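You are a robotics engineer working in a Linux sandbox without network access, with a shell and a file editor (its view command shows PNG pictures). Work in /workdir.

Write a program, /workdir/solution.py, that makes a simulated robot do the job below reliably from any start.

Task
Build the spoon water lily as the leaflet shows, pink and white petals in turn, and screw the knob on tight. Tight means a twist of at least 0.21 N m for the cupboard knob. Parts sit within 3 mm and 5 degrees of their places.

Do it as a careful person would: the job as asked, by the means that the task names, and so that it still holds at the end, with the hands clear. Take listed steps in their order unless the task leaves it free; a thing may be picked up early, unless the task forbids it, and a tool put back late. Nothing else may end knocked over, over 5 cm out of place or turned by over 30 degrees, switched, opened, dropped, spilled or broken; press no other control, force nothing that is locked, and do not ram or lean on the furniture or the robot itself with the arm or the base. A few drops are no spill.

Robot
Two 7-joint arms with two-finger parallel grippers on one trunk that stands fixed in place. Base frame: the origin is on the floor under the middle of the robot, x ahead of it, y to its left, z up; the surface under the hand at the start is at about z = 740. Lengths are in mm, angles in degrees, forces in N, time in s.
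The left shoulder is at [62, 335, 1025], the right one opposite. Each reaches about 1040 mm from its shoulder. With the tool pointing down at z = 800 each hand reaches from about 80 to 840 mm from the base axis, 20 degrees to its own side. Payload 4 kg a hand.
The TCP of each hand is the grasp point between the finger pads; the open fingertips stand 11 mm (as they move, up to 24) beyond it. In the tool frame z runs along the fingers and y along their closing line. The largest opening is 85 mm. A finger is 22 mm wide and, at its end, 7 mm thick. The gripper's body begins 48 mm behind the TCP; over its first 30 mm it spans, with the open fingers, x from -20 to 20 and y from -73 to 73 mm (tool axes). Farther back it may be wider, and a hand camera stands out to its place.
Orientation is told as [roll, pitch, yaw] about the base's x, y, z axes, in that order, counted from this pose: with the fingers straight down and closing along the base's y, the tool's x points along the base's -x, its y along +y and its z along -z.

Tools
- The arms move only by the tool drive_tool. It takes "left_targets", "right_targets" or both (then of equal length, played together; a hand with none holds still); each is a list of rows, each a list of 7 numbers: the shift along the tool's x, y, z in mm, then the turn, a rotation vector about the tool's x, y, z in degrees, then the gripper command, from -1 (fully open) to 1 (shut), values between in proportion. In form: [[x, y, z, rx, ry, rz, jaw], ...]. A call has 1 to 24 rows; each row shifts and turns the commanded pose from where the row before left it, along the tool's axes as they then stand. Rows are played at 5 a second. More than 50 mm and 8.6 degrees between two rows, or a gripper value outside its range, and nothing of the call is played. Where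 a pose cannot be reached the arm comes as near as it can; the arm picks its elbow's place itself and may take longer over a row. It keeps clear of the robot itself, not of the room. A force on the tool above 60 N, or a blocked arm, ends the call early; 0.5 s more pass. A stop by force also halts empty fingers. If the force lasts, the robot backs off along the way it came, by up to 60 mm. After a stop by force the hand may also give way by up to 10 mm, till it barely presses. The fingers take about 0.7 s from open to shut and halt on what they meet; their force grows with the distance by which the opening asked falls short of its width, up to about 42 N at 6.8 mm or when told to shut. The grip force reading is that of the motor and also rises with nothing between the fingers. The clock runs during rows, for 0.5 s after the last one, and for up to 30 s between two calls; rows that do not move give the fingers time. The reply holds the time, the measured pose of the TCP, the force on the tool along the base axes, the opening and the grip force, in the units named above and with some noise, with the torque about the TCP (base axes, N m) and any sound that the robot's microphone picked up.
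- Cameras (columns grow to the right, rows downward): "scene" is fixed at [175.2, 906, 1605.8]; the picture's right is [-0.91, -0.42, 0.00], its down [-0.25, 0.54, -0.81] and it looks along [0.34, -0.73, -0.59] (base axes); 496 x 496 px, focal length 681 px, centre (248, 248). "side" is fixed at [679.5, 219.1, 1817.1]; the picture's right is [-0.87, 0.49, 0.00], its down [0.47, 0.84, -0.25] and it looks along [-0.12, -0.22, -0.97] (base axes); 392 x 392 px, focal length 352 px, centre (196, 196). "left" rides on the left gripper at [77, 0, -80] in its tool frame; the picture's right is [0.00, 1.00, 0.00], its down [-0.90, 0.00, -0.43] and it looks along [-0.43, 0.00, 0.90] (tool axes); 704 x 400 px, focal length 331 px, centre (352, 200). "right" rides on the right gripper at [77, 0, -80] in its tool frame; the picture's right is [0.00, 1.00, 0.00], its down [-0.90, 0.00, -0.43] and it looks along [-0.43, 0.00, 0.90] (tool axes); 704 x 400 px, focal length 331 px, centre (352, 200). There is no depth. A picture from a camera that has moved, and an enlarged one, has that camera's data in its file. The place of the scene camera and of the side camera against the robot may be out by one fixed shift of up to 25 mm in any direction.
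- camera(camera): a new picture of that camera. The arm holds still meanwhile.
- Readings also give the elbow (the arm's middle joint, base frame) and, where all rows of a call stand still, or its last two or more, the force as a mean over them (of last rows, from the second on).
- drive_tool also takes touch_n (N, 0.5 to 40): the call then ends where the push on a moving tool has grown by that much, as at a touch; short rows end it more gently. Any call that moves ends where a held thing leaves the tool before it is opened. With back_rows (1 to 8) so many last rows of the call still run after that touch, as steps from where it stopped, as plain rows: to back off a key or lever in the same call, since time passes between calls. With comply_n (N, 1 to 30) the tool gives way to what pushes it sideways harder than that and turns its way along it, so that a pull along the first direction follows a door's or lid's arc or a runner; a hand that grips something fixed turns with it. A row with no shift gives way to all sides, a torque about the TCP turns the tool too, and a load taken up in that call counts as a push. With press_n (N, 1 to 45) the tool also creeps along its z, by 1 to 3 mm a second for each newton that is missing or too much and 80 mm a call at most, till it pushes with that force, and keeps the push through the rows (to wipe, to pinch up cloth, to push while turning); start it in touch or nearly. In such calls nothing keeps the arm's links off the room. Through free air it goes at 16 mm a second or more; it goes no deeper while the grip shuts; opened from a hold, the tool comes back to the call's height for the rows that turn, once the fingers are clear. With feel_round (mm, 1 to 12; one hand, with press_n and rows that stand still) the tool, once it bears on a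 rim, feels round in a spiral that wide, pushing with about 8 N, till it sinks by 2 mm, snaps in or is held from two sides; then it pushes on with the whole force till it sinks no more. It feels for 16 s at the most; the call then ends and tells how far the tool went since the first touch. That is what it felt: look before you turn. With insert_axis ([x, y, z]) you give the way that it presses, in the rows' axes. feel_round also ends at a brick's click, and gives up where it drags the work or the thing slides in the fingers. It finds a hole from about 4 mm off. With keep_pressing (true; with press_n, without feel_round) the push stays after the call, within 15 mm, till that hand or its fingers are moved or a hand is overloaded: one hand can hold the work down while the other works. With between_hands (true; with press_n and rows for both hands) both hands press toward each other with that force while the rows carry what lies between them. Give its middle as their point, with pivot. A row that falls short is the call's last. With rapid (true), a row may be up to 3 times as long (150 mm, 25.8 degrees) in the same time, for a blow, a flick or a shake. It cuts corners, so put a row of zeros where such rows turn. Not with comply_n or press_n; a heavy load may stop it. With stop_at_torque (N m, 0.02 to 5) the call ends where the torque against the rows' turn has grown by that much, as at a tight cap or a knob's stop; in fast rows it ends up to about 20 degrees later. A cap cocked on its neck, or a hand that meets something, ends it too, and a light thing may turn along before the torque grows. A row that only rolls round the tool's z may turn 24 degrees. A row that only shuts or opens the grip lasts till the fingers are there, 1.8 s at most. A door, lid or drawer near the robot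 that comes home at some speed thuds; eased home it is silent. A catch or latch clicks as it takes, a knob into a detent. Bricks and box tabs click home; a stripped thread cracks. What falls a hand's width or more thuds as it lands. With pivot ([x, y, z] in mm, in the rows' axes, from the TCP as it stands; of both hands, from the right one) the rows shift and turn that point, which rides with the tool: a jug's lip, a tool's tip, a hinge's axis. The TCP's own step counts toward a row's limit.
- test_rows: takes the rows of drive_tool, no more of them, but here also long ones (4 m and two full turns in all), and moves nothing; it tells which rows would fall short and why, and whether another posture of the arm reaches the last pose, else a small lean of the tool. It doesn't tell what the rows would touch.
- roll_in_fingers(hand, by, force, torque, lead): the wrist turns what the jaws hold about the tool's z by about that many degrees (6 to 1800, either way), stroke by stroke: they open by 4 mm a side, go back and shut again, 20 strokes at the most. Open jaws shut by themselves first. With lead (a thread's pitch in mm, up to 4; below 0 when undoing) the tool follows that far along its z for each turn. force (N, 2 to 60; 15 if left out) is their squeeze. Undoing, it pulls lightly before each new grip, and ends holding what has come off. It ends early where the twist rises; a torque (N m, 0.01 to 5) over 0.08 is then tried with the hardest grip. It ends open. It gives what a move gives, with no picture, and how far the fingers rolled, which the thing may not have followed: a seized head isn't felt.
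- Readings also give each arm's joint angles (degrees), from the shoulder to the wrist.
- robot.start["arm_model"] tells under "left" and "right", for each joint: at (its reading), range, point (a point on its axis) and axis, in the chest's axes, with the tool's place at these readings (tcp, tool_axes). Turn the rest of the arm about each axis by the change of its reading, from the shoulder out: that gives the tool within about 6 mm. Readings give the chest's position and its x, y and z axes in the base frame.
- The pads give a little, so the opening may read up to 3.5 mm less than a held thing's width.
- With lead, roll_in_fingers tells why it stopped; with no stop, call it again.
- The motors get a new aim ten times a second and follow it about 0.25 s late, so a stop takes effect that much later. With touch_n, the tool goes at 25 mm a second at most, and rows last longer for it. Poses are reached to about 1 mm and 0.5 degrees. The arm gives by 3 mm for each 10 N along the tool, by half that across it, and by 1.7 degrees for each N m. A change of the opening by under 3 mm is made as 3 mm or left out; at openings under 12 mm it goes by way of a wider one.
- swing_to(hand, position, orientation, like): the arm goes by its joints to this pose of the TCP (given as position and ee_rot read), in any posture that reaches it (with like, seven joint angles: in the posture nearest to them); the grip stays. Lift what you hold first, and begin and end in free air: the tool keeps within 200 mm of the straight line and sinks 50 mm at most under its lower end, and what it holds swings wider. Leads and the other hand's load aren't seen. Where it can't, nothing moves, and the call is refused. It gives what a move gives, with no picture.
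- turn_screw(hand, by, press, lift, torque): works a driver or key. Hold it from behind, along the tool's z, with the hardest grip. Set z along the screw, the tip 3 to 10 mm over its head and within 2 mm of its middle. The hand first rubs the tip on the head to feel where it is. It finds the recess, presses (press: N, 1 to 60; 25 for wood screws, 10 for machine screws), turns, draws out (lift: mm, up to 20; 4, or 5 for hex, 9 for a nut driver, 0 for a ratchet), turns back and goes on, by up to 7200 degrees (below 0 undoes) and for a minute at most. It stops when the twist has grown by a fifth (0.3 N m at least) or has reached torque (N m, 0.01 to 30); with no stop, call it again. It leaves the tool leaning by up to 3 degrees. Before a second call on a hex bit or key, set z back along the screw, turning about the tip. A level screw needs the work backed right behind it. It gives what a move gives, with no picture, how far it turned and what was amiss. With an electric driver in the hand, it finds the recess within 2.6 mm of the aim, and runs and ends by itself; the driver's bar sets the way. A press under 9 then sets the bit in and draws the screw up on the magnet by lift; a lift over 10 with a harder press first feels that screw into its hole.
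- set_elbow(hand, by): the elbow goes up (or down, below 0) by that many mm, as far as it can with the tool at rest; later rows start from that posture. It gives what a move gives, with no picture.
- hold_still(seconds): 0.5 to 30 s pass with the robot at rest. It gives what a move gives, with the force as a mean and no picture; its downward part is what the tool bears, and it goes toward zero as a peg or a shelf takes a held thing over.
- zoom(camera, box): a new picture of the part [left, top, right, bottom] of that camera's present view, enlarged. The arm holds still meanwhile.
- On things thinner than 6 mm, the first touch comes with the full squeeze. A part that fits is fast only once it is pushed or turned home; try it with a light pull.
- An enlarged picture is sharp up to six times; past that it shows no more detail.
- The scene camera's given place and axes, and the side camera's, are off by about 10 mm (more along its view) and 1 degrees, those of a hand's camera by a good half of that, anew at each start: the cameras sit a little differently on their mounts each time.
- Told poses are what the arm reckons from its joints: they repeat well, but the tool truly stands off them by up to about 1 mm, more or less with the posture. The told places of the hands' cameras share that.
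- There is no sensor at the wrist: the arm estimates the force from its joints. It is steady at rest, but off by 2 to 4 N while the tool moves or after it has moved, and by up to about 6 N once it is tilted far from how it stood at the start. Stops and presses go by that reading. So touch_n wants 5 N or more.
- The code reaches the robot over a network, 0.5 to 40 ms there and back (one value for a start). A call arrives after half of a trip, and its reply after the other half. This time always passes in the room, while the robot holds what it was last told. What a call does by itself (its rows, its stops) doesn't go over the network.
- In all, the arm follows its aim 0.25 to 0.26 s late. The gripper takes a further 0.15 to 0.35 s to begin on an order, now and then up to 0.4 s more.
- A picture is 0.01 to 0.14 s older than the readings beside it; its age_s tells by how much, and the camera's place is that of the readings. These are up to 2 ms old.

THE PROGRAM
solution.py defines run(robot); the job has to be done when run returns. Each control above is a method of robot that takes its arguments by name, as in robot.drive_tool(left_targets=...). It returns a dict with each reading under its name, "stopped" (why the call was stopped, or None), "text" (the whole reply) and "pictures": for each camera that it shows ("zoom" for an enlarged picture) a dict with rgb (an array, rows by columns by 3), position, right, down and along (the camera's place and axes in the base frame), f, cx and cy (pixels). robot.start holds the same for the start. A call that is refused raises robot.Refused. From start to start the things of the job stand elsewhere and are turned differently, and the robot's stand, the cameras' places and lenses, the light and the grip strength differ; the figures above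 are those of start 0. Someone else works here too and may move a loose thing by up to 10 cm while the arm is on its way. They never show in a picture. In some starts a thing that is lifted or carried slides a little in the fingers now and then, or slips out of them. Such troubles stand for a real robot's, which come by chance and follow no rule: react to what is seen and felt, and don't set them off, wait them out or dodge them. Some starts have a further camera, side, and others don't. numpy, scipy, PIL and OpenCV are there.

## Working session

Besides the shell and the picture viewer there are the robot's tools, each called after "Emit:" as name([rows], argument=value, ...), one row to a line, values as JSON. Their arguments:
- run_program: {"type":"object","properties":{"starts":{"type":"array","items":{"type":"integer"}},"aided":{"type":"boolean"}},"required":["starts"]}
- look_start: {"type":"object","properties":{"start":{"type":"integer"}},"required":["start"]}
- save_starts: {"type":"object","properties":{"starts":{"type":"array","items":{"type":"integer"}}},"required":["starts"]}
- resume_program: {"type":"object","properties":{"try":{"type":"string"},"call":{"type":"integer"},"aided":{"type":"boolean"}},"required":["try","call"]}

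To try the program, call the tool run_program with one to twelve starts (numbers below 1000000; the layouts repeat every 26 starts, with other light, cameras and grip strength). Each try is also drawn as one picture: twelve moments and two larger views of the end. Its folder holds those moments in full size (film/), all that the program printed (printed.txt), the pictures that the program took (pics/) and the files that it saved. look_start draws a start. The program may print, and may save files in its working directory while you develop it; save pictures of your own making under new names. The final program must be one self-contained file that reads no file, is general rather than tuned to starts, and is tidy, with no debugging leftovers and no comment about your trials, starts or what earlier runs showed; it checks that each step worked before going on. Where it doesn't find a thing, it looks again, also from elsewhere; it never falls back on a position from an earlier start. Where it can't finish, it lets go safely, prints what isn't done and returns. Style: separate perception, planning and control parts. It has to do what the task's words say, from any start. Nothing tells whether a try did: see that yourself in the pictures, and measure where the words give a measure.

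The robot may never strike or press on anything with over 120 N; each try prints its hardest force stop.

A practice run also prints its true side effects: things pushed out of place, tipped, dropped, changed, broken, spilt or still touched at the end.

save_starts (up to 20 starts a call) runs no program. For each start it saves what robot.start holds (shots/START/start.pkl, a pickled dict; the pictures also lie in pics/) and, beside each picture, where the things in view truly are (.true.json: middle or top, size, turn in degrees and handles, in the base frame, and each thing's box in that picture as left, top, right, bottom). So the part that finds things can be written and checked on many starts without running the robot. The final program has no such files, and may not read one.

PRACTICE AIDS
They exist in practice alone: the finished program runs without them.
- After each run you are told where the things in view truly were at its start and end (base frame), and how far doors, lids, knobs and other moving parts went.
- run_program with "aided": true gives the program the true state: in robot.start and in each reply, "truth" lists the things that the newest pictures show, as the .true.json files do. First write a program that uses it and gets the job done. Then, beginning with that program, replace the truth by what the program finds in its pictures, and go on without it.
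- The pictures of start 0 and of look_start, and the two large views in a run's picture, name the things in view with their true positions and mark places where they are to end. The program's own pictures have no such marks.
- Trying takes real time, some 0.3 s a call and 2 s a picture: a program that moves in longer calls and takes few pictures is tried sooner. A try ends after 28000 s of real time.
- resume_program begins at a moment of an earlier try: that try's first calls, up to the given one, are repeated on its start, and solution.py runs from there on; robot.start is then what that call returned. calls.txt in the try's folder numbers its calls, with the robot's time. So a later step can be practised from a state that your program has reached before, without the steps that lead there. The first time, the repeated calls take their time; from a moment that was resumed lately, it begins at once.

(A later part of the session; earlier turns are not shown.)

View /workdir/runs/062_start197/film.png

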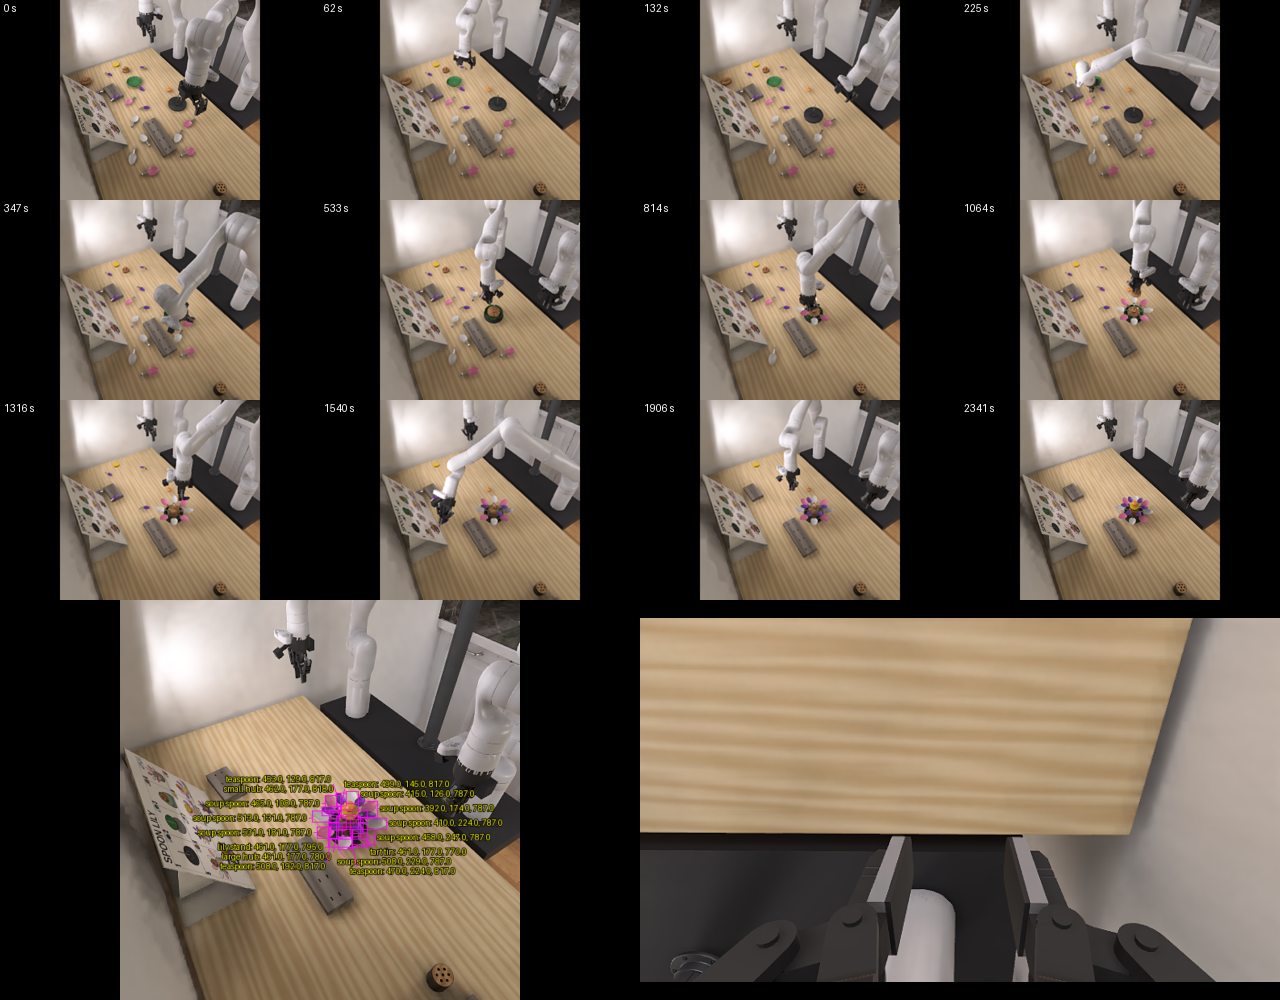

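```bash
cd /workdir && cat runs/062_start197/printed.txt | tail -5; ls runs/062_start197 | grep -v 'fit_\|state_'; cat src/g_hand.py; cat src/f_route.py; cat src/e_arm.py
```

```text
[981] Trying again: a swing was stopped: stopped (right hand): the held thing left the tool; the commanded pose is n
[1249] Trying again: there is less room round the teaspoon than it seemed.
[1262] Trying again: there is less room round the teaspoon than it seemed.
[1275] Trying again: there is less room round the teaspoon than it seemed.
[1535] The lily is built, and its knob is tightened with about 0.28 N m.
calls.txt
film
film.png
fit
log.txt
pics
printed.txt
solution.py


# ======================================================================================
# Control: one hand's moves, grip and camera
# ======================================================================================

class Setback(Exception):
    """A step has not worked; the job may go on after a new look."""


class NoWay(Setback):
    """The arm can't get to where it is wanted."""


def expect(condition, otherwise, setback=Setback):
    if not condition:
        raise setback(otherwise)


class Hand:
    """One arm of the robot, as it last reported itself."""

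    GIVE = 1.7                  # degrees for each N m

    def __init__(self, robot, name, readings, ground):
        self.robot, self.name, self.readings = robot, name, readings
        self.arm = Arm(robot.start, name, ground)
        self.mount, self.side = CAMERA_MOUNT, np.sign(PARKED[name][1])
        self.jaw = 1 - 2 * min(self.opening / WIDEST, 1)
        self.lens = robot.start["pictures"][name]

    def reading(self, what):
        return self.readings[f"{self.name}_{what}"]

    @property
    def pose(self):
        return pose_from_reading(self.reading("position"), self.reading("ee_rot"))

    @property
    def posture(self):
        return np.array(self.reading("joint angles"))

    @property
    def wrist_roll(self):
        """How far the last joint stands from its middle, counted about the tool's z."""
        return self.posture[6] * np.sign(self.arm.axes[6] @ self.arm.tool[:3, 2])

    @property
    def opening(self):
        return float(self.reading("width"))

    @property
    def downward(self):
        """Straight down, in the tool's axes."""
        return (-self.pose[2, :3]).tolist()

    def call(self, control, **arguments):
        try:
            reply = getattr(self.robot, control)(**arguments)
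        except self.robot.Refused as refusal:
            raise NoWay(f"{control} was refused: {refusal}") from refusal
        self.readings.update(reply)
        return reply

    def play(self, rows, **options):
        """Plays rows of six numbers with the present grip; returns why they were stopped, if so."""
        rows = [[*map(float, row), self.jaw] for row in rows]
        for first in range(0, len(rows), 24):
            reply = self.call("drive_tool", **{f"{self.name}_targets": rows[first:first + 24]}, **options)
            if reply["stopped"]:
                return reply["stopped"]
        return None

    def line(self, target, pace=30.0, still=0, **options):
        """Moves the tool straight to a pose, by at most pace mm a row, then rests some rows."""
        way = inverse(self.pose) @ target
        count = int(max(np.linalg.norm(way[:3, 3]) / pace, np.linalg.norm(rotation_vector(way)) / 7)) + 1
        stations = [blend(np.eye(4), way, k / count) for k in range(count + 1)]
        steps = [inverse(a) @ b for a, b in zip(stations, stations[1:])]
        return self.play([[*step[:3, 3], *rotation_vector(step)] for step in steps] + [[0] * 6] * still, **options)

    def settle(self, target, point=(0, 0, 0), tolerance=0.4):
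        """Corrects the tool's pose till a point that rides on it is where the target puts it."""
        for _ in range(5):
            miss = np.linalg.norm(place(self.pose, point) - place(target, point))
            if miss < tolerance and np.linalg.norm(rotation_vector(inverse(self.pose) @ target)) < 0.6:
                break
            self.line(blend(self.pose, target, 1.0 if miss > 2 else 0.75), pace=10, still=2)

    def move(self, target, **options):
        """A straight move that should meet nothing."""
        if np.linalg.norm(target - self.pose) > 0.05:
            stopped = self.line(target, **options)
            expect(not stopped, f"a move was stopped: {stopped}")

    def swing(self, posture, target=None, halvings=3):
        """Goes by the joints to a posture, in shorter swings if need be."""
        target = self.arm.forward(posture[None])[0][0] if target is None else target
        position, orientation = reading_from_pose(target)
        try:
            stopped = self.call("swing_to", hand=self.name, position=position, orientation=orientation,
                                like=posture.tolist())["stopped"]
            expect(not stopped, f"a swing was stopped: {stopped}")
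        except NoWay:
            if not halvings:
                raise
            self.swing((self.posture + posture) / 2, None, halvings - 1)
            self.swing(posture, target, halvings - 1)

    def rest(self, seconds=0.5):
        self.call("hold_still", seconds=seconds)

    def grip(self, opening):
        jaw = float(np.clip(1 - 2 * opening / WIDEST, -1, 1))
        if jaw != self.jaw:
            self.jaw = jaw
            self.play([[0] * 6])

    def roll(self, **arguments):
        """Turns what is between the fingers stroke by stroke; returns how far, and why that stopped, if so."""
        reply = self.call("roll_in_fingers", hand=self.name, **arguments)
        self.jaw = 1 - 2 * self.opening / WIDEST
        return abs(reply["fingers rolled"]), reply["stopped"]

    def twists(self, step):
        """Rolls the wrist on by steps; after each, yields the torque against it. That is the mean of two rough
        measures, the arm's own estimate and how far it gives, and has an offset."""
        aim = self.pose
        while True:
            self.play([[0, 0, 0, 0, 0, step]] + [[0] * 6] * 2)
            aim = aim @ turn(Z, step)
            behind = rotation_vector(inverse(self.pose) @ aim)[2]
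            yield (behind / self.GIVE - self.pose[:3, 2] @ self.reading("ft_torque")) / 2

    def view_from(self, picture, tool=None):
        return View(picture, self.pose if tool is None else tool, self.mount, fingers_solid(round(self.opening)))

    def look(self, points=None, margin=6.0):
        """A picture of the hand's camera, enlarged on the given points with a margin in mm."""
        self.rest()
        whole = self.view_from(self.lens)
        if points is not None:
            pixels = np.clip(whole.project(points), 0, whole.size)
            span = np.ptp(pixels, axis=0) + 2 * margin * whole.scale_at(np.mean(points, axis=0))
            size = whole.size * max((span / whole.size).max(), 1 / 6)
            if size[0] < 0.9 * whole.size[0]:
                first = np.clip((pixels.min(0) + pixels.max(0) - size) / 2, 0, whole.size - size)
                box = [*first.tolist(), *(first + size).tolist()]
                return self.view_from(self.robot.zoom(camera=self.name, box=box)["pictures"]["zoom"])
        return self.view_from(self.robot.camera(camera=self.name)["pictures"][self.name])

    def look_sharply(self):
        """The whole picture of the hand's camera, put together from enlarged quarters."""
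        self.rest()
        picture = self.robot.camera(camera=self.name)["pictures"][self.name]
        height, width = (side // 2 for side in picture["rgb"].shape[:2])
        boxes = [[left, top, left + width, top + height] for top in (0, height) for left in (0, width)]
        tiles = [self.robot.zoom(camera=self.name, box=box)["pictures"]["zoom"] for box in boxes]
        return self.view_from(sharpened(picture, tiles))


# ======================================================================================
# Planning: ways through the free air
# ======================================================================================

def camera_pose(eye, target, top):
    """Looking from the eye at the target, with the picture's top toward that side."""
    along = unit(np.array(target, float) - eye)
    right = unit(np.cross(along, top))
    return frame(np.c_[right, np.cross(along, right), along], eye)


def looking_down(point, height, yaw, aside=0.0, up=15.0):
    """The tool's pose with its camera straight over a point, which shows off the picture's middle."""
    return shift(point + height * Z) @ turn(Z, yaw) @ turn(X, 180 - up) @ turn(Y, aside) @ inverse(CAMERA_MOUNT)


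class Router:
    """Ways for one hand. Its body is given by points in the tool's frame, a held thing's included."""

    CRUISE, CARRY = TABLE + 135, TABLE + 65
    LIFT = np.array([0, -1.0, 0, 0, 0, 0, 0])
    FOLD = np.array([0, -1.0, 0, 1.5, 0, -0.5, 0])
    LONGEST_SWING = np.array([45, 45, 45, 45, 45, 45, 150])

    def __init__(self, arm, body, heights, laden):
        self.arm, self.body, self.heights, self.laden = arm, body, heights, laden

    def rise_from(self, tool):
        """The way up to cruising height. A load is carried lower where nothing high is near, not to fall far."""
        points = place(tool, self.body)
        needed = np.clip(self.heights.under(points, Heights.AMPLE), self.CARRY, self.CRUISE)
        return max(((needed if self.laden else self.CRUISE) - points[:, 2]).max(), 0)

    def line_is_free(self, first, last, margin):
        count = int(np.linalg.norm((last - first)[:3, 3]) / 8) + 1
        return all(self.heights.clears(place(blend(first, last, k / count), self.body), margin)
                   for k in range(1, count + 1))

    def overhead(self, path):
        """The pose at cruising height that leads straight to a path, and the posture there; or None."""
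        tool, rise = path[0], self.rise_from(path[0])
        inward = unit((self.arm.shoulder - tool[:3, 3]) * [1, 1, 0])
        tops = [shift(share * rise * (Z + slant * inward)) @ tool
                for share, slant in ((1, 0), (1, 0.2), (1, 0.5), (0.6, 0), (0.6, 0.5), (0.3, 0), (0, 0))]
        postures, strain = self.arm.postures_along([[top, *path] for top in tops])
        for k in np.argsort(strain + 0.5 * np.arange(len(tops))):
            if np.isfinite(strain[k]) and (k == 0 or self.line_is_free(tool, tops[k], Heights.TIGHT)):
                return tops[k], postures[k, 0]
        return None

    def swing_is_free(self, postures, margin):
        between = np.vstack([np.linspace(a, b, int(np.abs(b - a).max() / 2) + 2)
                             for a, b in zip(postures, postures[1:])])
        tools, joints, _, _ = self.arm.forward(between)
        bodies = self.body @ tools[:, :3, :3].transpose(0, 2, 1) + tools[:, None, :3, 3]
        points = np.hstack([bodies, forearm_points(joints)])
        if margin == Heights.NONE:
            points = points[:, self.heights.clears(points[0, :, None], margin)]
        floor, room = min(self.CRUISE, *bodies[[0, -1], :, 2].min(1)) - 12, self.arm.wall_room(between)
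        return (bodies[..., 2].min() > floor and room.min() > min(room[0], room[-1], 95) - 25 + margin[0] / 2
                and self.heights.clears(points, margin).all())

    def swings(self, first, last):
        """The postures through which the arm gets from one posture to another; or None."""
        plain = [[]] + [[first + share * (last - first) + size * way for share in shares]
                        for size in (3, 6, 9, 12, 20, 30) for shares in ([0.5], [0], [1], [0, 1])
                        for way in (self.LIFT, self.FOLD)]
        plain.sort(key=lambda detour: self.arm.forward(np.array([first, *detour, last]))[0][:, 2, 3].max())
        chance = np.random.default_rng(0)
        odd = [[first + chance.uniform() * (last - first) + size * chance.normal(size=7)]
               for size in np.linspace(5, 40, 500)]
        for margin, detour in itertools.chain(itertools.product((Heights.WIDE, Heights.ROOMY, Heights.NONE), plain),
                                              itertools.product((Heights.ROOMY, Heights.NONE), odd)):
            postures = [first, *detour, last]
            if all((self.arm.room(posture) > -4).all() for posture in detour) and self.swing_is_free(postures, margin):
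                return [posture for a, b in zip(postures, postures[1:])
                        for posture in np.linspace(a, b, int((np.abs(b - a) / self.LONGEST_SWING).max()) + 2)[1:]]
        return None

    def ranked(self, tools, posture, costs=0.0):
        """Of some poses in the free air those that the arm reaches, the best first, weighing in the way there."""
        postures, strain = self.arm.postures_along(np.array(tools)[:, None])
        costs = costs + strain / 3 + np.nan_to_num(np.abs(postures[:, 0] - posture).max(1)) / 400
        return (tools[k] for k in np.argsort(costs)
                if np.isfinite(costs[k]) and self.heights.clears(place(tools[k], self.body), Heights.ROOMY))


# ======================================================================================
# Planning: the arms' postures
# ======================================================================================

class Arm:
    """The kinematics of one arm, for many postures at once."""

    ELBOW_TWISTS = (0.0, -15.0, 15.0, -30.0, 30.0, -50.0, 50.0)
    MARGINS = np.array([8.0, 8.0, 8.0, 5.0, 8.0, 4.0, 5.0])
    LEAST_BENDS = {1: -30.0, 3: 20.0, 5: 12.0}     # of the shoulder, the elbow and the wrist
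    OFF_CHEST = 205.0                              # the wrist's least distance from the middle of the chest

    def __init__(self, start, hand, ground):
        self.ground, model = ground, start["arm_model"][hand]
        chest = frame(np.array(start["chest axes"]).T, start["chest position"])
        self.points, self.axes = place(chest, model["point"]), unit(np.array(model["axis"]) @ chest[:3, :3].T)
        self.tool = chest @ frame(np.array(model["tool_axes"]).T, model["tcp"])
        tool, points, axes, _ = self.forward(-np.array([model["at"]]))
        self.tool, self.points, self.axes = tool[0], points[0], axes[0]
        self.low, self.high = np.array(model["range"]).T + [self.MARGINS, -self.MARGINS]
        self.low[list(self.LEAST_BENDS)] = list(self.LEAST_BENDS.values())
        self.shoulder = self.points[1]
        self.wrist = place(inverse(self.tool), self.points[5])
        self.links = np.linalg.norm(self.points[[3, 5]] - self.points[[1, 3]], axis=1)

    def forward(self, postures, joints=7):
        """Tool poses, the joints' points and axes, and the turn that the first joints make."""
        moved = np.tile(np.eye(4), (len(postures), 1, 1))
        points, axes = [], []
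        for point, axis, angles in list(zip(self.points, self.axes, np.radians(postures).T))[:joints]:
            points.append(moved[:, :3, :3] @ point + moved[:, :3, 3])
            axes.append(moved[:, :3, :3] @ axis)
            cross = np.cross(np.eye(3), axis)
            angles = angles[:, None, None]
            moved[:, :3, :3] = moved[:, :3, :3] @ (np.eye(3) + np.sin(angles) * cross
                                                   + (1 - np.cos(angles)) * cross @ cross)
            moved[:, :3, 3] = points[-1] - moved[:, :3, :3] @ point
        return moved @ self.tool, np.stack(points, 1), np.stack(axes, 1), moved

    def solve(self, poses, twists):
        """Elbow-up postures for the poses with the third joint given; NaN where there is none."""
        wrists = poses[:, :3, :3] @ self.wrist + poses[:, :3, 3]
        reach = wrists - self.shoulder
        upper, fore = self.links
        bend = np.arccos(np.clip(((reach ** 2).sum(1) - upper ** 2 - fore ** 2) / (2 * upper * fore), -1, 0.98))
        lean = (np.arctan2(np.hypot(reach[:, 0], reach[:, 1]), reach[:, 2])
                - np.arctan2(fore * np.sin(bend), upper + fore * np.cos(bend)))
        signs = np.sign(self.axes[:, 2])
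        postures = np.zeros((len(poses), 7))
        postures[:, [0, 1, 3]] = np.degrees([signs[0] * np.arctan2(reach[:, 1], reach[:, 0]), lean, bend]).T
        postures[:, 2] = twists
        for _ in range(7):
            _, points, axes, moved = self.forward(postures, 4)
            wrist = moved[:, :3, :3] @ self.points[5] + moved[:, :3, 3]
            slopes = np.cross(axes, wrist[:, None] - points)[:, [0, 1, 3]]
            steps = np.linalg.solve(slopes @ slopes.transpose(0, 2, 1) + 25 * np.eye(3),
                                    slopes @ (wrists - wrist)[..., None])[..., 0]
            postures[:, [0, 1, 3]] += np.degrees(np.clip(steps, -0.4, 0.4))
        rest = moved[:, :3, :3].transpose(0, 2, 1) @ poses[:, :3, :3] @ self.tool[:3, :3].T
        postures[:, 4] = signs[4] * np.degrees(np.arctan2(rest[:, 1, 2], rest[:, 0, 2]))
        postures[:, 5] = np.degrees(np.arccos(np.clip(rest[:, 2, 2], -1, 1)))
        postures[:, 6] = signs[6] * np.degrees(np.arctan2(rest[:, 2, 1], -rest[:, 2, 0]))
        good = ((np.linalg.norm(wrists - wrist, axis=1) < 1) & (self.room(postures) > 0).all(1)
                & (np.hypot(wrists[:, 0], np.maximum(reach[:, 2], 0)) > self.OFF_CHEST))
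        return np.where(good[:, None], postures, np.nan)

    def room(self, postures):
        return np.minimum(postures - self.low, self.high - postures)

    def wall_room(self, postures):
        """How far the forearm's axis is from what may hang on the walls."""
        joints = self.forward(postures, 6)[1]
        return self.ground.room_by_walls(np.linspace(joints[:, 3], joints[:, 5], 4)).min(0)

    def strain(self, postures):
        """It grows toward the joints' limits, with the elbow's twist and near the walls."""
        strain = (np.maximum(1 - self.room(postures) / 15, 0) ** 2).sum(1) + np.abs(postures[:, 2]) / 50
        valid = np.isfinite(strain)
        strain[valid] += (np.maximum(110 - self.wall_room(postures[valid]), 0) / 18) ** 2
        return strain

    def postures_along(self, paths):
        """For each short path of tool poses, the easiest postures that follow it, and their strain."""
        paths = np.array(paths)
        count, length, twists = len(paths), paths.shape[1], len(self.ELBOW_TWISTS)
        found = self.solve(np.repeat(paths, twists, axis=0).reshape(-1, 4, 4),
                           np.tile(np.repeat(self.ELBOW_TWISTS, length), count)).reshape(count, twists, length, 7)
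        strain = self.strain(found.reshape(-1, 7)).reshape(found.shape[:3]).max(2)
        jumps = np.abs(np.diff(found, axis=2)).max((2, 3), initial=0)
        strain = np.where(jumps < 60, np.nan_to_num(strain, nan=np.inf), np.inf)
        best = strain.argmin(1)
        return found[np.arange(count), best], strain[np.arange(count), best]
```

```bash
cd /workdir && cat src/a_geometry.py src/b_models.py
```

```text
"""Builds the spoon water lily of the leaflet and screws its knob on tight.

Perception fits models of the parts to the pictures of the hand cameras. Planning chooses a hand, a grasp
and a seat for each part, and makes room where there is none. Control carries that out and checks it; after
a setback the job goes on from a new look.
"""

import collections
import contextlib
import functools
import itertools
from dataclasses import dataclass, field, replace

import cv2
import numpy as np
from scipy.optimize import least_squares, linear_sum_assignment
from scipy.spatial import ConvexHull
from scipy.spatial.transform import Rotation

# ======================================================================================
# Geometry: poses are 4 x 4 matrices, lengths are in mm, angles in degrees
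# ======================================================================================

X, Y, Z = np.eye(3)
TOOL_DOWN = np.diag([-1.0, 1.0, -1.0, 1.0])


def unit(v):
    return v / np.maximum(np.linalg.norm(v, axis=-1, keepdims=True), 1e-9)


def frame(rotation=np.eye(3), origin=(0, 0, 0)):
    pose = np.eye(4)
    pose[:3, :3], pose[:3, 3] = rotation, origin
    return pose


def shift(*xyz):
    return frame(origin=np.ravel(xyz))


def turn(axis, angle=1.0):
    """Turn about an axis by an angle, or by a rotation vector alone."""
    return frame(Rotation.from_rotvec(np.asarray(axis, float) * angle, degrees=True).as_matrix())


def raised(pose, height):
    return shift(0, 0, height) @ pose


def inverse(pose):
    return frame(pose[:3, :3].T, -pose[:3, :3].T @ pose[:3, 3])


def place(pose, points):
    return np.asarray(points, float) @ pose[:3, :3].T + pose[:3, 3]


def rotation_vector(pose):
    return Rotation.from_matrix(pose[:3, :3]).as_rotvec(degrees=True)


def angle_between(a, b):
    return float(np.degrees(np.arccos(np.clip(unit(a) @ unit(b), -1, 1))))


def heading(v):
    return float(np.degrees(np.arctan2(v[1], v[0])))


def wrap(angle, period=360.0):
    return (angle + period / 2) % period - period / 2


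def tilt_of(pose):
    return angle_between(pose[:3, 2], Z)


def blend(a, b, share):
    """The pose that share of the way from a to b."""
    pose = a @ turn(rotation_vector(inverse(a) @ b), share)
    pose[:3, 3] = a[:3, 3] + share * (b[:3, 3] - a[:3, 3])
    return pose


def pose_from_reading(position, angles):
    return frame(Rotation.from_euler("xyz", angles, degrees=True).as_matrix(), position) @ TOOL_DOWN


def reading_from_pose(pose):
    angles = Rotation.from_matrix((pose @ TOOL_DOWN)[:3, :3]).as_euler("xyz", degrees=True)
    return pose[:3, 3].tolist(), angles.tolist()


def ring(radius, z, count=32):
    angles = np.linspace(0, 2 * np.pi, count, endpoint=False)
    return np.c_[radius * np.cos(angles), radius * np.sin(angles), np.full(count, float(z))]


def corners(xs, ys, zs):
    return np.array(list(itertools.product(xs, ys, zs)), float)


def along_segments(starts, ends, spacing):
    """Evenly spread points on segments, and for each the number of its segment."""
    lengths = np.linalg.norm(ends - starts, axis=1)
    reach = np.r_[0, np.cumsum(lengths)]
    at = np.arange(spacing / 2, reach[-1], spacing)
    index = np.searchsorted(reach, at) - 1
    share = (at - reach[index]) / lengths[index]
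    return starts[index] + share[:, None] * (ends - starts)[index], index


class Convex:
    """A convex piece of a solid. Its tag tells what its edges look like; None hides them."""

    def __init__(self, points, tag=None, crease=50.0):
        hull = ConvexHull(points)
        self.tag = tag
        self.points = hull.points[hull.vertices]
        self.planes = np.unique(hull.equations.round(5), axis=0)
        self.middle = (self.points.min(0) + self.points.max(0)) / 2
        self.radius = np.linalg.norm(self.points - self.middle, axis=1).max()
        face, corner = np.nonzero(hull.neighbors > np.arange(len(hull.neighbors))[:, None])
        sides = np.stack([hull.equations[face], hull.equations[hull.neighbors[face, corner]]], 1)
        bend = np.einsum("ij,ij->i", sides[:, 0, :3], sides[:, 1, :3])
        real = bend < 0.99999
        self.starts = hull.points[hull.simplices[face, (corner + 1) % 3]][real]
        self.ends = hull.points[hull.simplices[face, (corner + 2) % 3]][real]
        self.sides, self.sharp = sides[real], bend[real] < np.cos(np.radians(crease))

    def edges_seen_from(self, eye):
        """Masks of the outline's edges and of the sharp edges that face the eye."""
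        facing = self.sides[..., :3] @ eye + self.sides[..., 3] > 0
        return facing[:, 0] != facing[:, 1], facing.all(1) & self.sharp

    def hides(self, points, eye, grow=0.0):
        """Whether the line of sight from each point to the eye passes through this piece."""
        at_point = points @ self.planes[:, :3].T + self.planes[:, 3] - grow
        at_eye = self.planes[:, :3] @ eye + self.planes[:, 3] - grow
        with np.errstate(divide="ignore", invalid="ignore"):
            share = at_point / (at_point - at_eye)
        enters = np.where(at_point > 0, np.where(at_eye > 0, 2.0, share), 0.0).max(1)
        leaves = np.where((at_point <= 0) & (at_eye > 0), share, 1.0).min(1)
        return enters < leaves

    def distance(self, points):
        """A lower bound of each point's distance from the piece; below 0 inside it."""
        return (points @ self.planes[:, :3].T + self.planes[:, 3]).max(-1)


@dataclass
class Mark:
    """A closed line on a flat face, running anticlockwise about the face's normal."""
    line: np.ndarray
    tag: str = "hole"
    normal: np.ndarray = field(default_factory=lambda: Z)


class Solid:
    """A rigid thing: convex pieces and the marks on them."""

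    def __init__(self, pieces, marks=()):
        self.pieces, self.marks = list(pieces), list(marks)
        self.points = np.vstack([piece.points for piece in self.pieces])
        self.middle = (self.points.min(0) + self.points.max(0)) / 2
        self.radius = np.linalg.norm(self.points - self.middle, axis=1).max()

    def hides(self, points, eye, grow=0.0):
        return np.any([piece.hides(points, eye, grow) for piece in self.pieces], axis=0)

    def distance(self, points):
        return np.min([piece.distance(points) for piece in self.pieces], axis=0)

    def visible_edges(self, eye, spacing):
        """Points on the edges that the eye sees: place, direction, outward side and tag."""
        groups = []
        for piece in self.pieces:
            if piece.tag:
                for chosen, tag in zip(piece.edges_seen_from(eye), (piece.tag, "crease")):
                    if chosen.any():
                        outward = piece.sides[chosen, :, :3].sum(1)
                        groups.append((piece.starts[chosen], piece.ends[chosen], outward, tag, piece))
        for mark in self.marks:
            if unit(eye - mark.line[0]) @ mark.normal > 0.15:
                ends = np.roll(mark.line, -1, axis=0)
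                groups.append((mark.line, ends, np.cross(ends - mark.line, mark.normal), mark.tag, None))
        found = [(np.zeros((0, 3)),) * 3 + (np.zeros(0, str),)]
        for starts, ends, outward, tag, owner in groups:
            points, index = along_segments(starts, ends, spacing * (0.6 if owner is None else 1.0))
            seen = np.ones(len(points), bool)
            for piece in self.pieces:
                if piece is not owner and len(self.pieces) > 1:
                    seen &= ~piece.hides(points, eye, -0.05 if owner is None else 0.05)
            index = index[seen]
            found.append((points[seen], unit(ends - starts)[index], unit(outward)[index],
                          np.full(len(index), tag)))
        return tuple(np.concatenate(column) for column in zip(*found))


# ======================================================================================
# Shapes of the parts and of the hand
# ======================================================================================

def lathe(profile, tag=None, count=32, crease=170.0):
    return Convex(np.vstack([ring(radius, z, count) for radius, z in profile]), tag, crease)


def slot_mark(pose, width):
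    """The mouth of a slot whose long side runs along the y axis of the pose."""
    return Mark(place(pose, np.array([[-1, -1, 0], [1, -1, 0], [1, 1, 0], [-1, 1, 0]]) * [1.8, width / 2, 0]))


def underside_mark(radius, z, tag="hole"):
    return Mark(ring(radius, z)[::-1], tag, -Z)


class Hub(Solid):
    """A wooden disc with a ring of slots and a boss. The origin is in its bottom face."""

    FACE = 20.0

    def __init__(self, radius, boss, height, slots, slot_radius, slot_width):
        self.slots = [turn(Z, 360 / slots * k) @ shift(slot_radius, 0, self.FACE) for k in range(slots)]
        pieces = [lathe([(radius - 1, 0), (radius, 1), (radius, self.FACE - 1), (radius - 1, self.FACE)], "wood"),
                  lathe([(boss, 1), (boss, height - 1), (boss - 1, height)], "wood")]
        bore = [Mark(ring(3.5, height, 24)), underside_mark(3.5, 0)]
        super().__init__(pieces, [slot_mark(slot, slot_width) for slot in self.slots] + bore)


class Spoon(Solid):
    """A spoon as it stands in a slot: the origin is the tang's tip, z runs up the tang and
    the bowl lies toward +x."""

    RISE, THICK = 13.5, 2.8

    def __init__(self, colour, width, bend, stem, waist, bowl):
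        (waist_at, waist_width), (bowl_at, length, breadth, depth, proud) = waist, bowl
        self.width, self.bend, self.bowl_size = width, bend, (length, breadth)
        self.stem = shift(0, 0, bend) @ turn(Y, -self.RISE)
        self.bowl = self.stem @ shift(bowl_at + length / 2, 0, proud)
        wide, thick = [-width / 2, width / 2], [-self.THICK / 2, self.THICK / 2]
        narrow = [-waist_width / 2, waist_width / 2]
        tang = np.vstack([corners([-0.5, 0.5], [1.6 - width / 2, width / 2 - 1.6], [0]),
                          corners(thick, wide, [2.7, bend - 1.0]),
                          place(self.stem, corners([0.8, 1.4], wide, thick[1:]))])
        root = np.vstack([corners([1.1], wide, thick), corners([waist_at + 0.2], narrow, thick)])
        neck = np.vstack([corners([stem], wide, thick), corners([waist_at - 0.2], narrow, thick)])
        egg = ring(1, 0, 28)
        egg[:, 1] *= 1 - 0.15 * egg[:, 0]
        egg *= [length / 2, breadth / 2, 0]
        shell = [egg] + [egg * share - [0, 0, 1.5 + depth * (1 - share ** 2)] for share in (1, 0.75, 0.4)]
        super().__init__([Convex(tang, "steel"), Convex(place(self.stem, root), "steel"),
                          Convex(place(self.stem, neck), "steel"),
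                          Convex(place(self.bowl, np.vstack(shell)), colour)])


def rack_solid(length, columns, pitch, slot_width):
    places = [shift(x, (k - (columns - 1) / 2) * pitch, RACK_HEIGHT) for k in range(columns) for x in (-12, 12)]
    block = corners([-40, 40], [-length / 2, length / 2], [0, RACK_HEIGHT])
    return Solid([Convex(block, "grey")], [slot_mark(pose, slot_width) for pose in places])


def tin_solid():
    """A fluted wall round a floor with a hole."""
    rim = ring(1, TIN_HEIGHT, 160)
    rim[:, :2] *= 56.0 + 1.1 * np.cos(np.linspace(0, 40 * np.pi, 160, endpoint=False))[:, None]
    stave = [(r, side * r * 0.268, z) for r, z in ((42, 0), (43, 0), (52, 15.3), (53, 15.3)) for side in (-1, 1)]
    wall = [Convex(place(turn(Z, angle), stave)) for angle in range(0, 360, 30)]
    marks = [Mark(rim, "green"), Mark(ring(43.2, TIN_FLOOR, 48), "plain"), Mark(ring(3.5, TIN_FLOOR, 24), "plain")]
    return Solid(wall + [lathe([(43, 0), (43, TIN_FLOOR - 0.2)], count=12)], marks)


def knob_solid():
    """Eight lobes on a short foot."""
    profile = [(7.6, 6), (16.1, 11.8), (16.2, 19.5), (11.6, 24.8), (2, KNOB_HEIGHT)]
    bar = np.vstack([ring(radius, z, 24) * [1, 0.62, 1] for radius, z in profile])
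    return Solid([Convex(place(turn(Z, angle), bar), "orange", 170) for angle in np.arange(22.5, 180, 45)]
                 + [lathe([(9, 0), (9, 1.6), (6.5, 6.5)], "orange")], [underside_mark(9, 0, "plain")])


def leaflet_solid():
    """A leaning board on a prop. The origin is under the middle of its lower edge."""
    board = place(shift(0, 0, 9) @ turn(Y, LEAFLET_LEAN), corners([0, 2], [-210, 210], [0, 297]))
    prop = np.vstack([board + [3, 0, -2], corners([5, 190], [-210, 210], [0, 7])]) * [1, 0.995, 1]
    return Solid([Convex(board, "paper", 170), Convex(prop)])


def under_board(leaflet, points):
    """Whether points are in the open space under either end of the leaflet's board."""
    x, y, z = place(inverse(leaflet.pose), points).T
    return (np.abs(y) > 170) & (z > 4) & (x > 10 + z * np.tan(np.radians(LEAFLET_LEAN)))


TABLE, LEAFLET_LEAN = 740.0, 31.0
ROOM = np.array([[100.0, -900.0], [1100.0, 900.0]])
ROD_TOP, STAND_SEAT, RACK_HEIGHT = 111.0, 22.0, 22.5
TIN_FLOOR, TIN_HEIGHT, DISC_HEIGHT, KNOB_HEIGHT = 2.0, 16.0, 12.3, 26.0

SOUP_SPOON = dict(width=10.0, bend=20.0, stem=28.6, waist=(15.5, 7.1), bowl=(25.5, 55.8, 37.6, 7.5, 1.0))
SHAPES = {
    "stand": Solid([lathe([(59.7, 0), (59.7, 10.5), (56.4, 13)], "black", 48), lathe([(25, 2), (25, STAND_SEAT)]),
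                    lathe([(3, 5), (3, ROD_TOP - 1.2), (1.8, ROD_TOP)], "steel", 12)]),
    "tin": tin_solid(),
    "large hub": Hub(38.0, 15.0, 32.0, 8, 30.0, 11.0),
    "small hub": Hub(28.0, 12.0, 43.0, 6, 20.0, 9.0),
    "disc": Solid([lathe([(26, 0), (26, DISC_HEIGHT - 1.1), (24.9, DISC_HEIGHT)], "yellow", 48)],
                  [Mark(ring(3.5, DISC_HEIGHT, 24), "plain"), underside_mark(3.5, DISC_HEIGHT - 1.6, "plain"),
                   underside_mark(24.5, 0)]),
    "knob": knob_solid(),
    "pink spoon": Spoon("pink", **SOUP_SPOON),
    "white spoon": Spoon("white", **SOUP_SPOON),
    "teaspoon": Spoon("purple", 8.0, 19.3, 20.9, (11.8, 5.6), (18.0, 41.5, 27.9, 5.3, 0.7)),
    "long rack": rack_solid(230, 4, 60, 11),
    "short rack": rack_solid(146, 3, 52, 9),
    "leaflet": leaflet_solid(),
    "finished lily": Solid([lathe([(112, 0), (112, 70), (26, 130)])]),
}

CAMERA_MOUNT = shift(77, 0, -80) @ turn(Y, -25.4) @ turn(Z, 90)
WIDEST = 85.0


def fingertip(opening):
    """How far the fingertips stand beyond the TCP; they swing forward as they close."""
    return float(np.sqrt(57.5 ** 2 - (opening / 2 - 5.6) ** 2) - 33.0)


def prism(half_depth, outline):
    return np.array([(x, y, z) for x in (-half_depth, half_depth) for y, z in outline], float)


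@functools.cache
def fingers_solid(opening):
    inner, tip = opening / 2, fingertip(opening)
    swing = opening / WIDEST
    one_side = [corners([-11, 11], [inner, inner + 7], [tip - 38, tip]),
                prism(8, [(inner + 6, tip - 7), (inner + 10, tip - 7), (inner + 13, tip - 15),
                          (inner + 13, tip - 40), (inner + 6, tip - 40)]),
                prism(15, [(inner + 1, tip - 38), (inner + 14, tip - 36), (inner + 33, tip - 41),
                           (65 + 5 * swing, -58 - 25 * swing), (58 + 5 * swing, -72 - 21 * swing), (30, -88)]),
                prism(20, [(inner + 2, tip - 50), (inner + 13, tip - 44), (20, -84), (7, -78)])]
    return Solid([Convex(points * [1, side, 1]) for points in one_side for side in (-1, 1)])


HAND_BODY = Solid([
    Convex(prism(15, [(-17, -48), (17, -48), (-42, -80), (42, -80), (-36, -97), (36, -97)])),
    lathe([(40, -96), (40, -260)], count=12), lathe([(45, -250), (62, -290), (62, -330), (45, -360)], count=12),
    Convex(corners([-56, -30], [-17, 17], [-119, -78])),
    Convex(place(CAMERA_MOUNT, corners([-20, 20], [-15, 15], [-29, -3]))),
    Convex(np.vstack([corners([35], [-8, 8], [-125, -113]), corners([72], [-8, 8], [-109, -97])])),
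    Convex(corners([30, 81], [-46, 46], [-161, -135]))])
```

```bash
cd /workdir && sed -n 1,340p src/f_plan.py
```

```text
# ======================================================================================
# Planning: room for the hand
# ======================================================================================

def surface_points(piece, spacing):
    points = [piece.points]
    for a, b, c in piece.points[ConvexHull(piece.points).simplices]:
        count = int(np.linalg.norm([a - b, b - c, c - a], axis=1).max() / spacing) + 1
        u, v = np.nonzero(np.add.outer(range(count + 1), range(count + 1)) <= count)
        points.append(a + np.outer(u / count, b - a) + np.outer(v / count, c - a))
    points = np.vstack(points)
    return points[np.unique((points / spacing).round(), axis=0, return_index=True)[1]]


@functools.cache
def hand_points(opening, coarse=False):
    """Points all over the hand; they lie closest at the fingertips."""
    points = []
    for piece in fingers_solid(opening).pieces + HAND_BODY.pieces:
        spacing = 20.0 if coarse else np.interp(piece.middle[2], [-200, -40, 0], [10, 6, 2.5])
        points += [piece.points, surface_points(piece, spacing)]
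    return np.vstack(points).astype(np.float32)


def forearm_points(joints):
    """Points under the forearm, for each set of joint places."""
    axis = np.linspace(joints[:, 3], joints[:, 5], 4, axis=1)
    return (axis[:, :, None] + corners([-30, 30], [-30, 30], [-40])).reshape(len(joints), -1, 3)


MAP = Grid(*ROOM, 1.0)


@functools.lru_cache(maxsize=200)
def relief(kind, pose):
    """The height of a thing over the cells that it covers: a window of the map for each piece."""
    pose, windows = np.reshape(pose, (4, 4)), []
    for piece in SHAPES[kind].pieces:
        points = place(pose, piece.points)
        first, last = MAP.cells(points.min(0)), MAP.cells(points.max(0)) + 1
        cells = Grid(MAP.low + first, MAP.low + last, 1.0).points(0.0)
        planes = piece.planes @ inverse(pose)
        upward = np.where(np.abs(planes[:, 2]) < 1e-6, 1e-6, planes[:, 2])
        levels = -(cells @ planes[:, :3].T + planes[:, 3]) / upward
        top, bottom = levels[..., upward > 0].min(2), levels[..., upward < 0].max(2)
        windows.append((tuple(map(slice, first, last)), np.where(top > bottom, top - TABLE, 0)))
    return windows


class Heights:
    """How high things stand over each cell of the table. A hand that is clear of these heights
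    can go straight up."""

    # margins: aside, and above
    NONE, TIGHT, FAIR, ROOMY, WIDE, AMPLE = (0, -0.5), (1, 0.8), (3, 2.0), (7, 4.0), (30, 20.0), (70, 30.0)
    CROWDING = ((ROOMY, 0.0), (FAIR, 0.4), (TIGHT, 1.2), (NONE, 8.0))

    def __init__(self, ground, things):
        self.top = cv2.resize(ground.heights, MAP.shape[::-1], interpolation=cv2.INTER_NEAREST)
        for thing in things:
            for window, heights in relief(thing.kind, tuple(thing.pose.flat)):
                np.maximum(self.top[window], heights, out=self.top[window])
        self.grown = {}

    def with_margin(self, margin):
        if margin not in self.grown:
            sideways, upward = margin
            shape = cv2.MORPH_ELLIPSE if 1 < sideways < 5 else cv2.MORPH_RECT
            top = cv2.dilate(self.top, cv2.getStructuringElement(shape, (2 * sideways + 1,) * 2))
            self.grown[margin] = TABLE + np.where(top > 0, top + upward, 1.0)
        return self.grown[margin]

    def room(self):
        """How far each cell is from anything that stands on the table."""
        return cv2.distanceTransform((self.top == 0).astype(np.uint8), cv2.DIST_L2, 5)

    def under(self, points, margin):
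        cells = MAP.cells(points)
        return self.with_margin(margin)[cells[..., 0], cells[..., 1]]

    def clears(self, points, margin):
        """Whether all points along the last but one axis are free."""
        return (points[..., 2] > self.under(points, margin)).all(-1)

    def crowding(self, tools, points):
        """For each tool pose: 0 with room to spare, more with less room, and inf with none."""
        costs = []
        for tool in np.asarray(tools, np.float32):
            placed = points @ tool[:3, :3].T + tool[:3, 3]
            costs.append(next((cost for margin, cost in self.CROWDING if self.clears(placed, margin)), np.inf))
        return np.array(costs, float)


# ======================================================================================
# Planning: ways to hold the parts, and their seats
# ======================================================================================

@dataclass(eq=False)
class Grasp:
    tool: np.ndarray            # in the thing's frame
    width: float
    opening: float              # on the way in
    cost: float
    firm: bool = True           # good for building the part in
    axial: bool = False         # the fingers slide on along their own length, not from above
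    reach: float = 0.0          # how far they have to slide in under something

    def backed(self, tool, distance=0.0):
        return tool @ shift(0, 0, -self.reach - distance) if self.axial or self.reach else raised(tool, distance)


def pinch(point, width, pitch, past, roll=0.0):
    """Both tool poses that close along y with the fingertips some way past a point."""
    lean = shift(point) @ turn(X, roll) @ turn(Y, pitch)
    return [lean @ turn(Z, side) @ TOOL_DOWN @ shift(0, 0, past - fingertip(width)) for side in (0, 180)]


def spoon_grasps(spoon):
    """By the stem for the slot; only to move a spoon, also askew, by the bend, the tang's edges, the bowl
    or the tang's faces."""
    width, (length, breadth) = spoon.width, spoon.bowl_size
    usual, opening, grasps = 0.85 * width - 1, width + 8, []
    for along, pitch, roll in itertools.product(usual + np.array([-2, 0, 1.5, 3.5, 6]), range(-60, 61, 5),
                                                (0, -15, 15, -30, 30)):
        firm = roll == 0 and -30 <= pitch <= 45
        if firm or (along == usual and pitch % 10 == 0):
            cost = abs(pitch - 5) / 50 + abs(along - usual) / 15 + abs(roll) / 12
            grasps += [Grasp(tool, width, opening, cost, firm)
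                       for tool in pinch(place(spoon.stem, along * X), width, pitch, 3.5 + abs(roll) / 9, roll)]
    for along, pitch, roll in itertools.product((-8, -5, 0), range(-70, 61, 10), (0, -20, 20)):
        grasps += [Grasp(tool, width, opening, 0.4 + abs(pitch) / 100 + abs(roll) / 12 + (along < -6), False)
                   for tool in pinch(place(spoon.stem, along * X), width, pitch, 5.5 - along / 3 + abs(roll) / 9, roll)]
    for pitch in range(130, 300, 5):
        grasps += [Grasp(tool, width, opening, 0.5, False) for tool in pinch(8 * Z, width, pitch, 4.0)]
    pads = surface_points(Convex(corners([-11, 11], [-width, width], fingertip(width) - np.array([0, 40]))), 2.0)
    grasps = [grasp for grasp in grasps if spoon.pieces[-1].distance(place(grasp.tool, pads)).min() > -0.3]
    for pitch in range(-45, 30, 10):
        grasps += [Grasp(tool, breadth, breadth + 8, 2.5 + abs(pitch + 15) / 30, False)
                   for tool in pinch(place(spoon.bowl, -0.06 * length * X), breadth, pitch, 5.0)]
    for lean, aside in itertools.product(range(-50, 51, 10), (0, -7, 7, -11, 11)):
        cost = 0.8 + abs(lean) / 100 + (aside / 10) ** 2
        grasps += [Grasp(turn(Z, 90) @ tool @ shift(aside, 0, 0), spoon.THICK, 12.0, cost, False)
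                   for tool in pinch(7 * Z, spoon.THICK, 180 + lean, 4.0)]
    return grasps


def round_grasps(width, depth, turns, firm_lean=30):
    """Across a round part, with the lowest corner of the pads at about that depth."""
    grasps = []
    for angle, lean in itertools.product(turns, range(-40, 41, 10)):
        aside = np.clip(lean / 4, -6, 6)
        point = (depth + (11 - abs(aside)) * abs(np.sin(np.radians(lean)))) * Z
        tool = turn(Z, angle) @ pinch(point, width, lean, 0.0)[0] @ shift(aside, 0, 0)
        grasps.append(Grasp(tool, width, width + 12, abs(lean) / 40, abs(lean) <= firm_lean))
    return grasps


def righting_grasps(width, height, turns):
    """Across a round part from any side, to set it upright again."""
    return [Grasp(turn(Z, angle) @ pinch(height * Z, width, lean, past)[0] @ shift(aside, 0, 0), width,
                  min(width + 12, WIDEST), 1 + abs(wrap(lean)) / 40 + abs(aside) / 16 - past / 10, False)
            for angle, lean, past, aside in itertools.product(turns, range(48, 314, 5), (2, 6), (-8, 0, 8))]


def rod_grasps():
    """As low as the parts on the rod allow."""
    return [Grasp(turn(Z, angle) @ pinch(height * Z, 6, lean, 0.0)[0], 6.0, 18.0, height / 50 + abs(lean) / 40, False)
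            for angle, height, lean in itertools.product(range(0, 360, 30), (51, 62, 75, 101, 104), (0, -10, 10))]


def rack_grasps(length):
    return [Grasp(turn(Z, 90) @ tool, 80.0, WIDEST, abs(along) / 100 + abs(lean) / 30, False)
            for along, lean in itertools.product(np.linspace(12 - length / 2, length / 2 - 12, 9), (0, -20, 20))
            for tool in pinch([along, 0, 10], 80, lean, 0.0)]


def tin_grasps():
    """By the sloping wall."""
    return [Grasp(turn(Z, angle) @ shift(50.4, 0, 9.0) @ turn(Y, 33.0) @ TOOL_DOWN @ turn(Z, side)
                  @ shift(0, 0, -fingertip(9)), 4.0, 12.0, 0.0, axial=True)
            for angle in range(0, 360, 18) for side in (-90, 90)]


@functools.cache
def grasps_of(kind):
    if "spoon" in kind:
        return spoon_grasps(SHAPES[kind])
    around, lobes = range(0, 360, 30), range(0, 360, 45)
    flats = np.add(around, 7.5)     # a boss that is gripped between its flats turns in the fingers
    return {"tin": tin_grasps,
            "large hub": lambda: round_grasps(30, 23, flats, 20) + righting_grasps(76, 10, around),
            "small hub": lambda: round_grasps(24, 29, flats) + round_grasps(24, 35, flats, -1)
            + righting_grasps(56, 10, around),
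            "disc": lambda: round_grasps(52, 4.5, around, 20) + righting_grasps(52, 6, around),
            "knob": lambda: round_grasps(31, 10, lobes, 0) + righting_grasps(31, 15.5, lobes),
            "stand": rod_grasps,
            "long rack": lambda: rack_grasps(230),
            "short rack": lambda: rack_grasps(146)}[kind]()


def firm_grasps(kind):
    return [grasp for grasp in grasps_of(kind) if grasp.firm]


def pushers(thing, way, level):
    """Ways to set the shut fingers down behind a spoon's bowl or bend, at a height over the table.
    Their leading edge must be too low to ride over what it meets."""
    tips = corners([-11, 11], [-7, 7], [fingertip(0)])
    leans = np.vstack([np.zeros(3), *(ring(angle, 0, 8) for angle in (9, 18, 36, 52))])
    across, grasps = np.cross(Z, way), []
    for aim, aside in itertools.product([thing.centre, place(thing.pose, thing.solid.bend * Z)], (0, -7, 7)):
        points = thing.points[thing.points[:, 2] > TABLE + level + 1] - (aim + aside * across) * [1, 1, 0]
        points = points[np.abs(points @ across) < 13]
        if not len(points):
            continue
        first = (points @ way).min()
        met = points[points @ way < first + 10, 2].max()
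        for lean, yaw in itertools.product(leans, range(0, 360, 90)):
            tool = turn(lean) @ turn(Z, heading(way) + yaw) @ TOOL_DOWN
            foot = place(tool, tips)
            spot = aim + (aside - (foot @ across).mean()) * across + (first - 6 - (foot @ way).max()) * way
            tool[:3, 3] = *spot[:2], TABLE + level - foot[:, 2].min()
            if place(tool, tips)[np.argsort(foot @ way)[2:], 2].max() < met - 2:
                cost = np.linalg.norm(lean) / 30 + abs(aside) / 12 + (0.3 if yaw % 180 == 0 else 0)
                grasps.append(Grasp(inverse(thing.pose) @ tool, 0.0, 0.0, cost, False))
    return grasps


@dataclass(eq=False)
class Seat:
    """Where a part is to end; it comes straight down to there from some height."""
    pose: np.ndarray
    rise: float
    entry: float = 0.0          # the height at which it begins to go in
    base: Thing = None          # the thing that takes it
    slot: int = None
    cost: float = 0.0


STEPS = (["stand"], ["tin"], ["large hub"], ["pink spoon", "white spoon"], ["small hub"], ["teaspoon"],
         ["disc"], ["knob"])
PARTS = sum(STEPS, [])
SPOONS = [kind for kind in PARTS if "spoon" in kind]
STACK = {"tin": 22.0, "large hub": 24.0, "small hub": 56.0, "disc": 89.7, "knob": 109.0}
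KNOB_TRAVEL, KNOB_LEAD = 6.0, 1.0
SLOT_DEPTHS = {"large hub": 16.0, "small hub": 14.3}


def slot_seat(hub, slot):
    depth = SLOT_DEPTHS[hub.kind]
    return Seat(hub.pose @ hub.solid.slots[slot] @ shift(0, 0, -depth), 40.0, depth, hub, slot)


def slot_of(spoon, hub):
    return int(np.argmin([np.linalg.norm((hub.pose @ slot - spoon.pose)[:3, 3]) for slot in hub.solid.slots]))


def white_heading(world):
    """The way in which a white petal points; a slot of the small hub is to stand in line with one."""
    hub, = world.built("large hub")
    return heading((hub.pose @ hub.solid.slots[slot_of(world.built("white spoon")[0], hub)])[:, 0])


def misalignment(world):
    """By how much the small hub has to be turned."""
    hub, = world.built("small hub")
    return wrap(white_heading(world) - heading(hub.pose[:, 0]), 30)


def seats_for(kind, world):
    """The places in the lily that may take a part now."""
    if "spoon" in kind:
        hub, = world.built(hub_for(kind))
        taken = {slot_of(spoon, hub): spoon.kind for spoon in world.petals_of(hub)}
        return [slot_seat(hub, slot) for slot in range(len(hub.solid.slots)) if slot not in taken and (
            kind == "teaspoon" or all(((slot - other) % 2 == 0) == (kind == its) for other, its in taken.items()))]
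    stand, = world.built("stand")
    first = white_heading(world) if kind == "small hub" else 0.0
    entry = ROD_TOP - STACK[kind]
    return [Seat(shift(stand.pose[:3, 3] + STACK[kind] * Z) @ turn(Z, first + angle), entry + 12, entry, stand)
            for angle in range(0, 360, 30)]


# ======================================================================================
# Planning: which hand takes which part, and where it puts it
# ======================================================================================

PARKED = {"left": np.array([300.0, 380, 960]), "right": np.array([300.0, -380, 960])}
LILY_PULLS = np.vstack([ring(length, 0, 12) for length in (25, 45, 70, 100, 130)])


@dataclass
class Pick:
    hand: str
    thing: Thing
    grasp: Grasp
    seats: list                 # where the thing is wanted
    direct: bool                # or else it is first put down somewhere better
    cost: float
    pull: np.ndarray = None     # if given, the thing is not lifted but dragged by this much


class Planner:
    """Costs are small numbers for easy moves, and inf for what can't be done."""

    STEEPEST = 64.0             # the tool's greatest lean
    RACK_PLAY = 32.0            # how far a rack may be moved in all
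    WORKABLE, PUSH, DETOUR, SHOVE = 3.0, 4.5, 6.0, 6.0

    def __init__(self, world, arms):
        self.world, self.arms = world, arms
        self.failures = {hand: [] for hand in arms}     # tool poses at which something went wrong
        self.lily_costs = {}

    def heights(self, *without):
        return Heights(self.world.ground, self.world.others(*without))

    def final_heights(self, *without):
        """The same, with the lily as large as it will be."""
        finished = [Thing("finished lily", thing.pose) for thing in self.world.things if thing.kind == "stand"]
        return Heights(self.world.ground, self.world.others(*without) + finished)

    def lasting_heights(self):
        """The same, without the lily and its parts."""
        return self.heights(*self.world.lily, *self.world.lying(*PARTS))

    def reach(self, hand, paths, heights):
        """Postures along short paths of the tool, and their strain."""
        arm = self.arms[hand]
        postures, strain = arm.postures_along(paths)
        joints = arm.forward(np.nan_to_num(postures[:, -1]))[1]
        ends = np.stack([joints[:, 5], np.asarray(paths)[:, -1, :3, 3]], 1)
        other = PARKED["left" if hand == "right" else "right"]
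        free = (heights.clears(forearm_points(joints), Heights.WIDE)
                & (np.linalg.norm((ends - other)[..., :2], axis=2) > 230).all(1))
        return postures, np.where(free, strain, np.inf)
```

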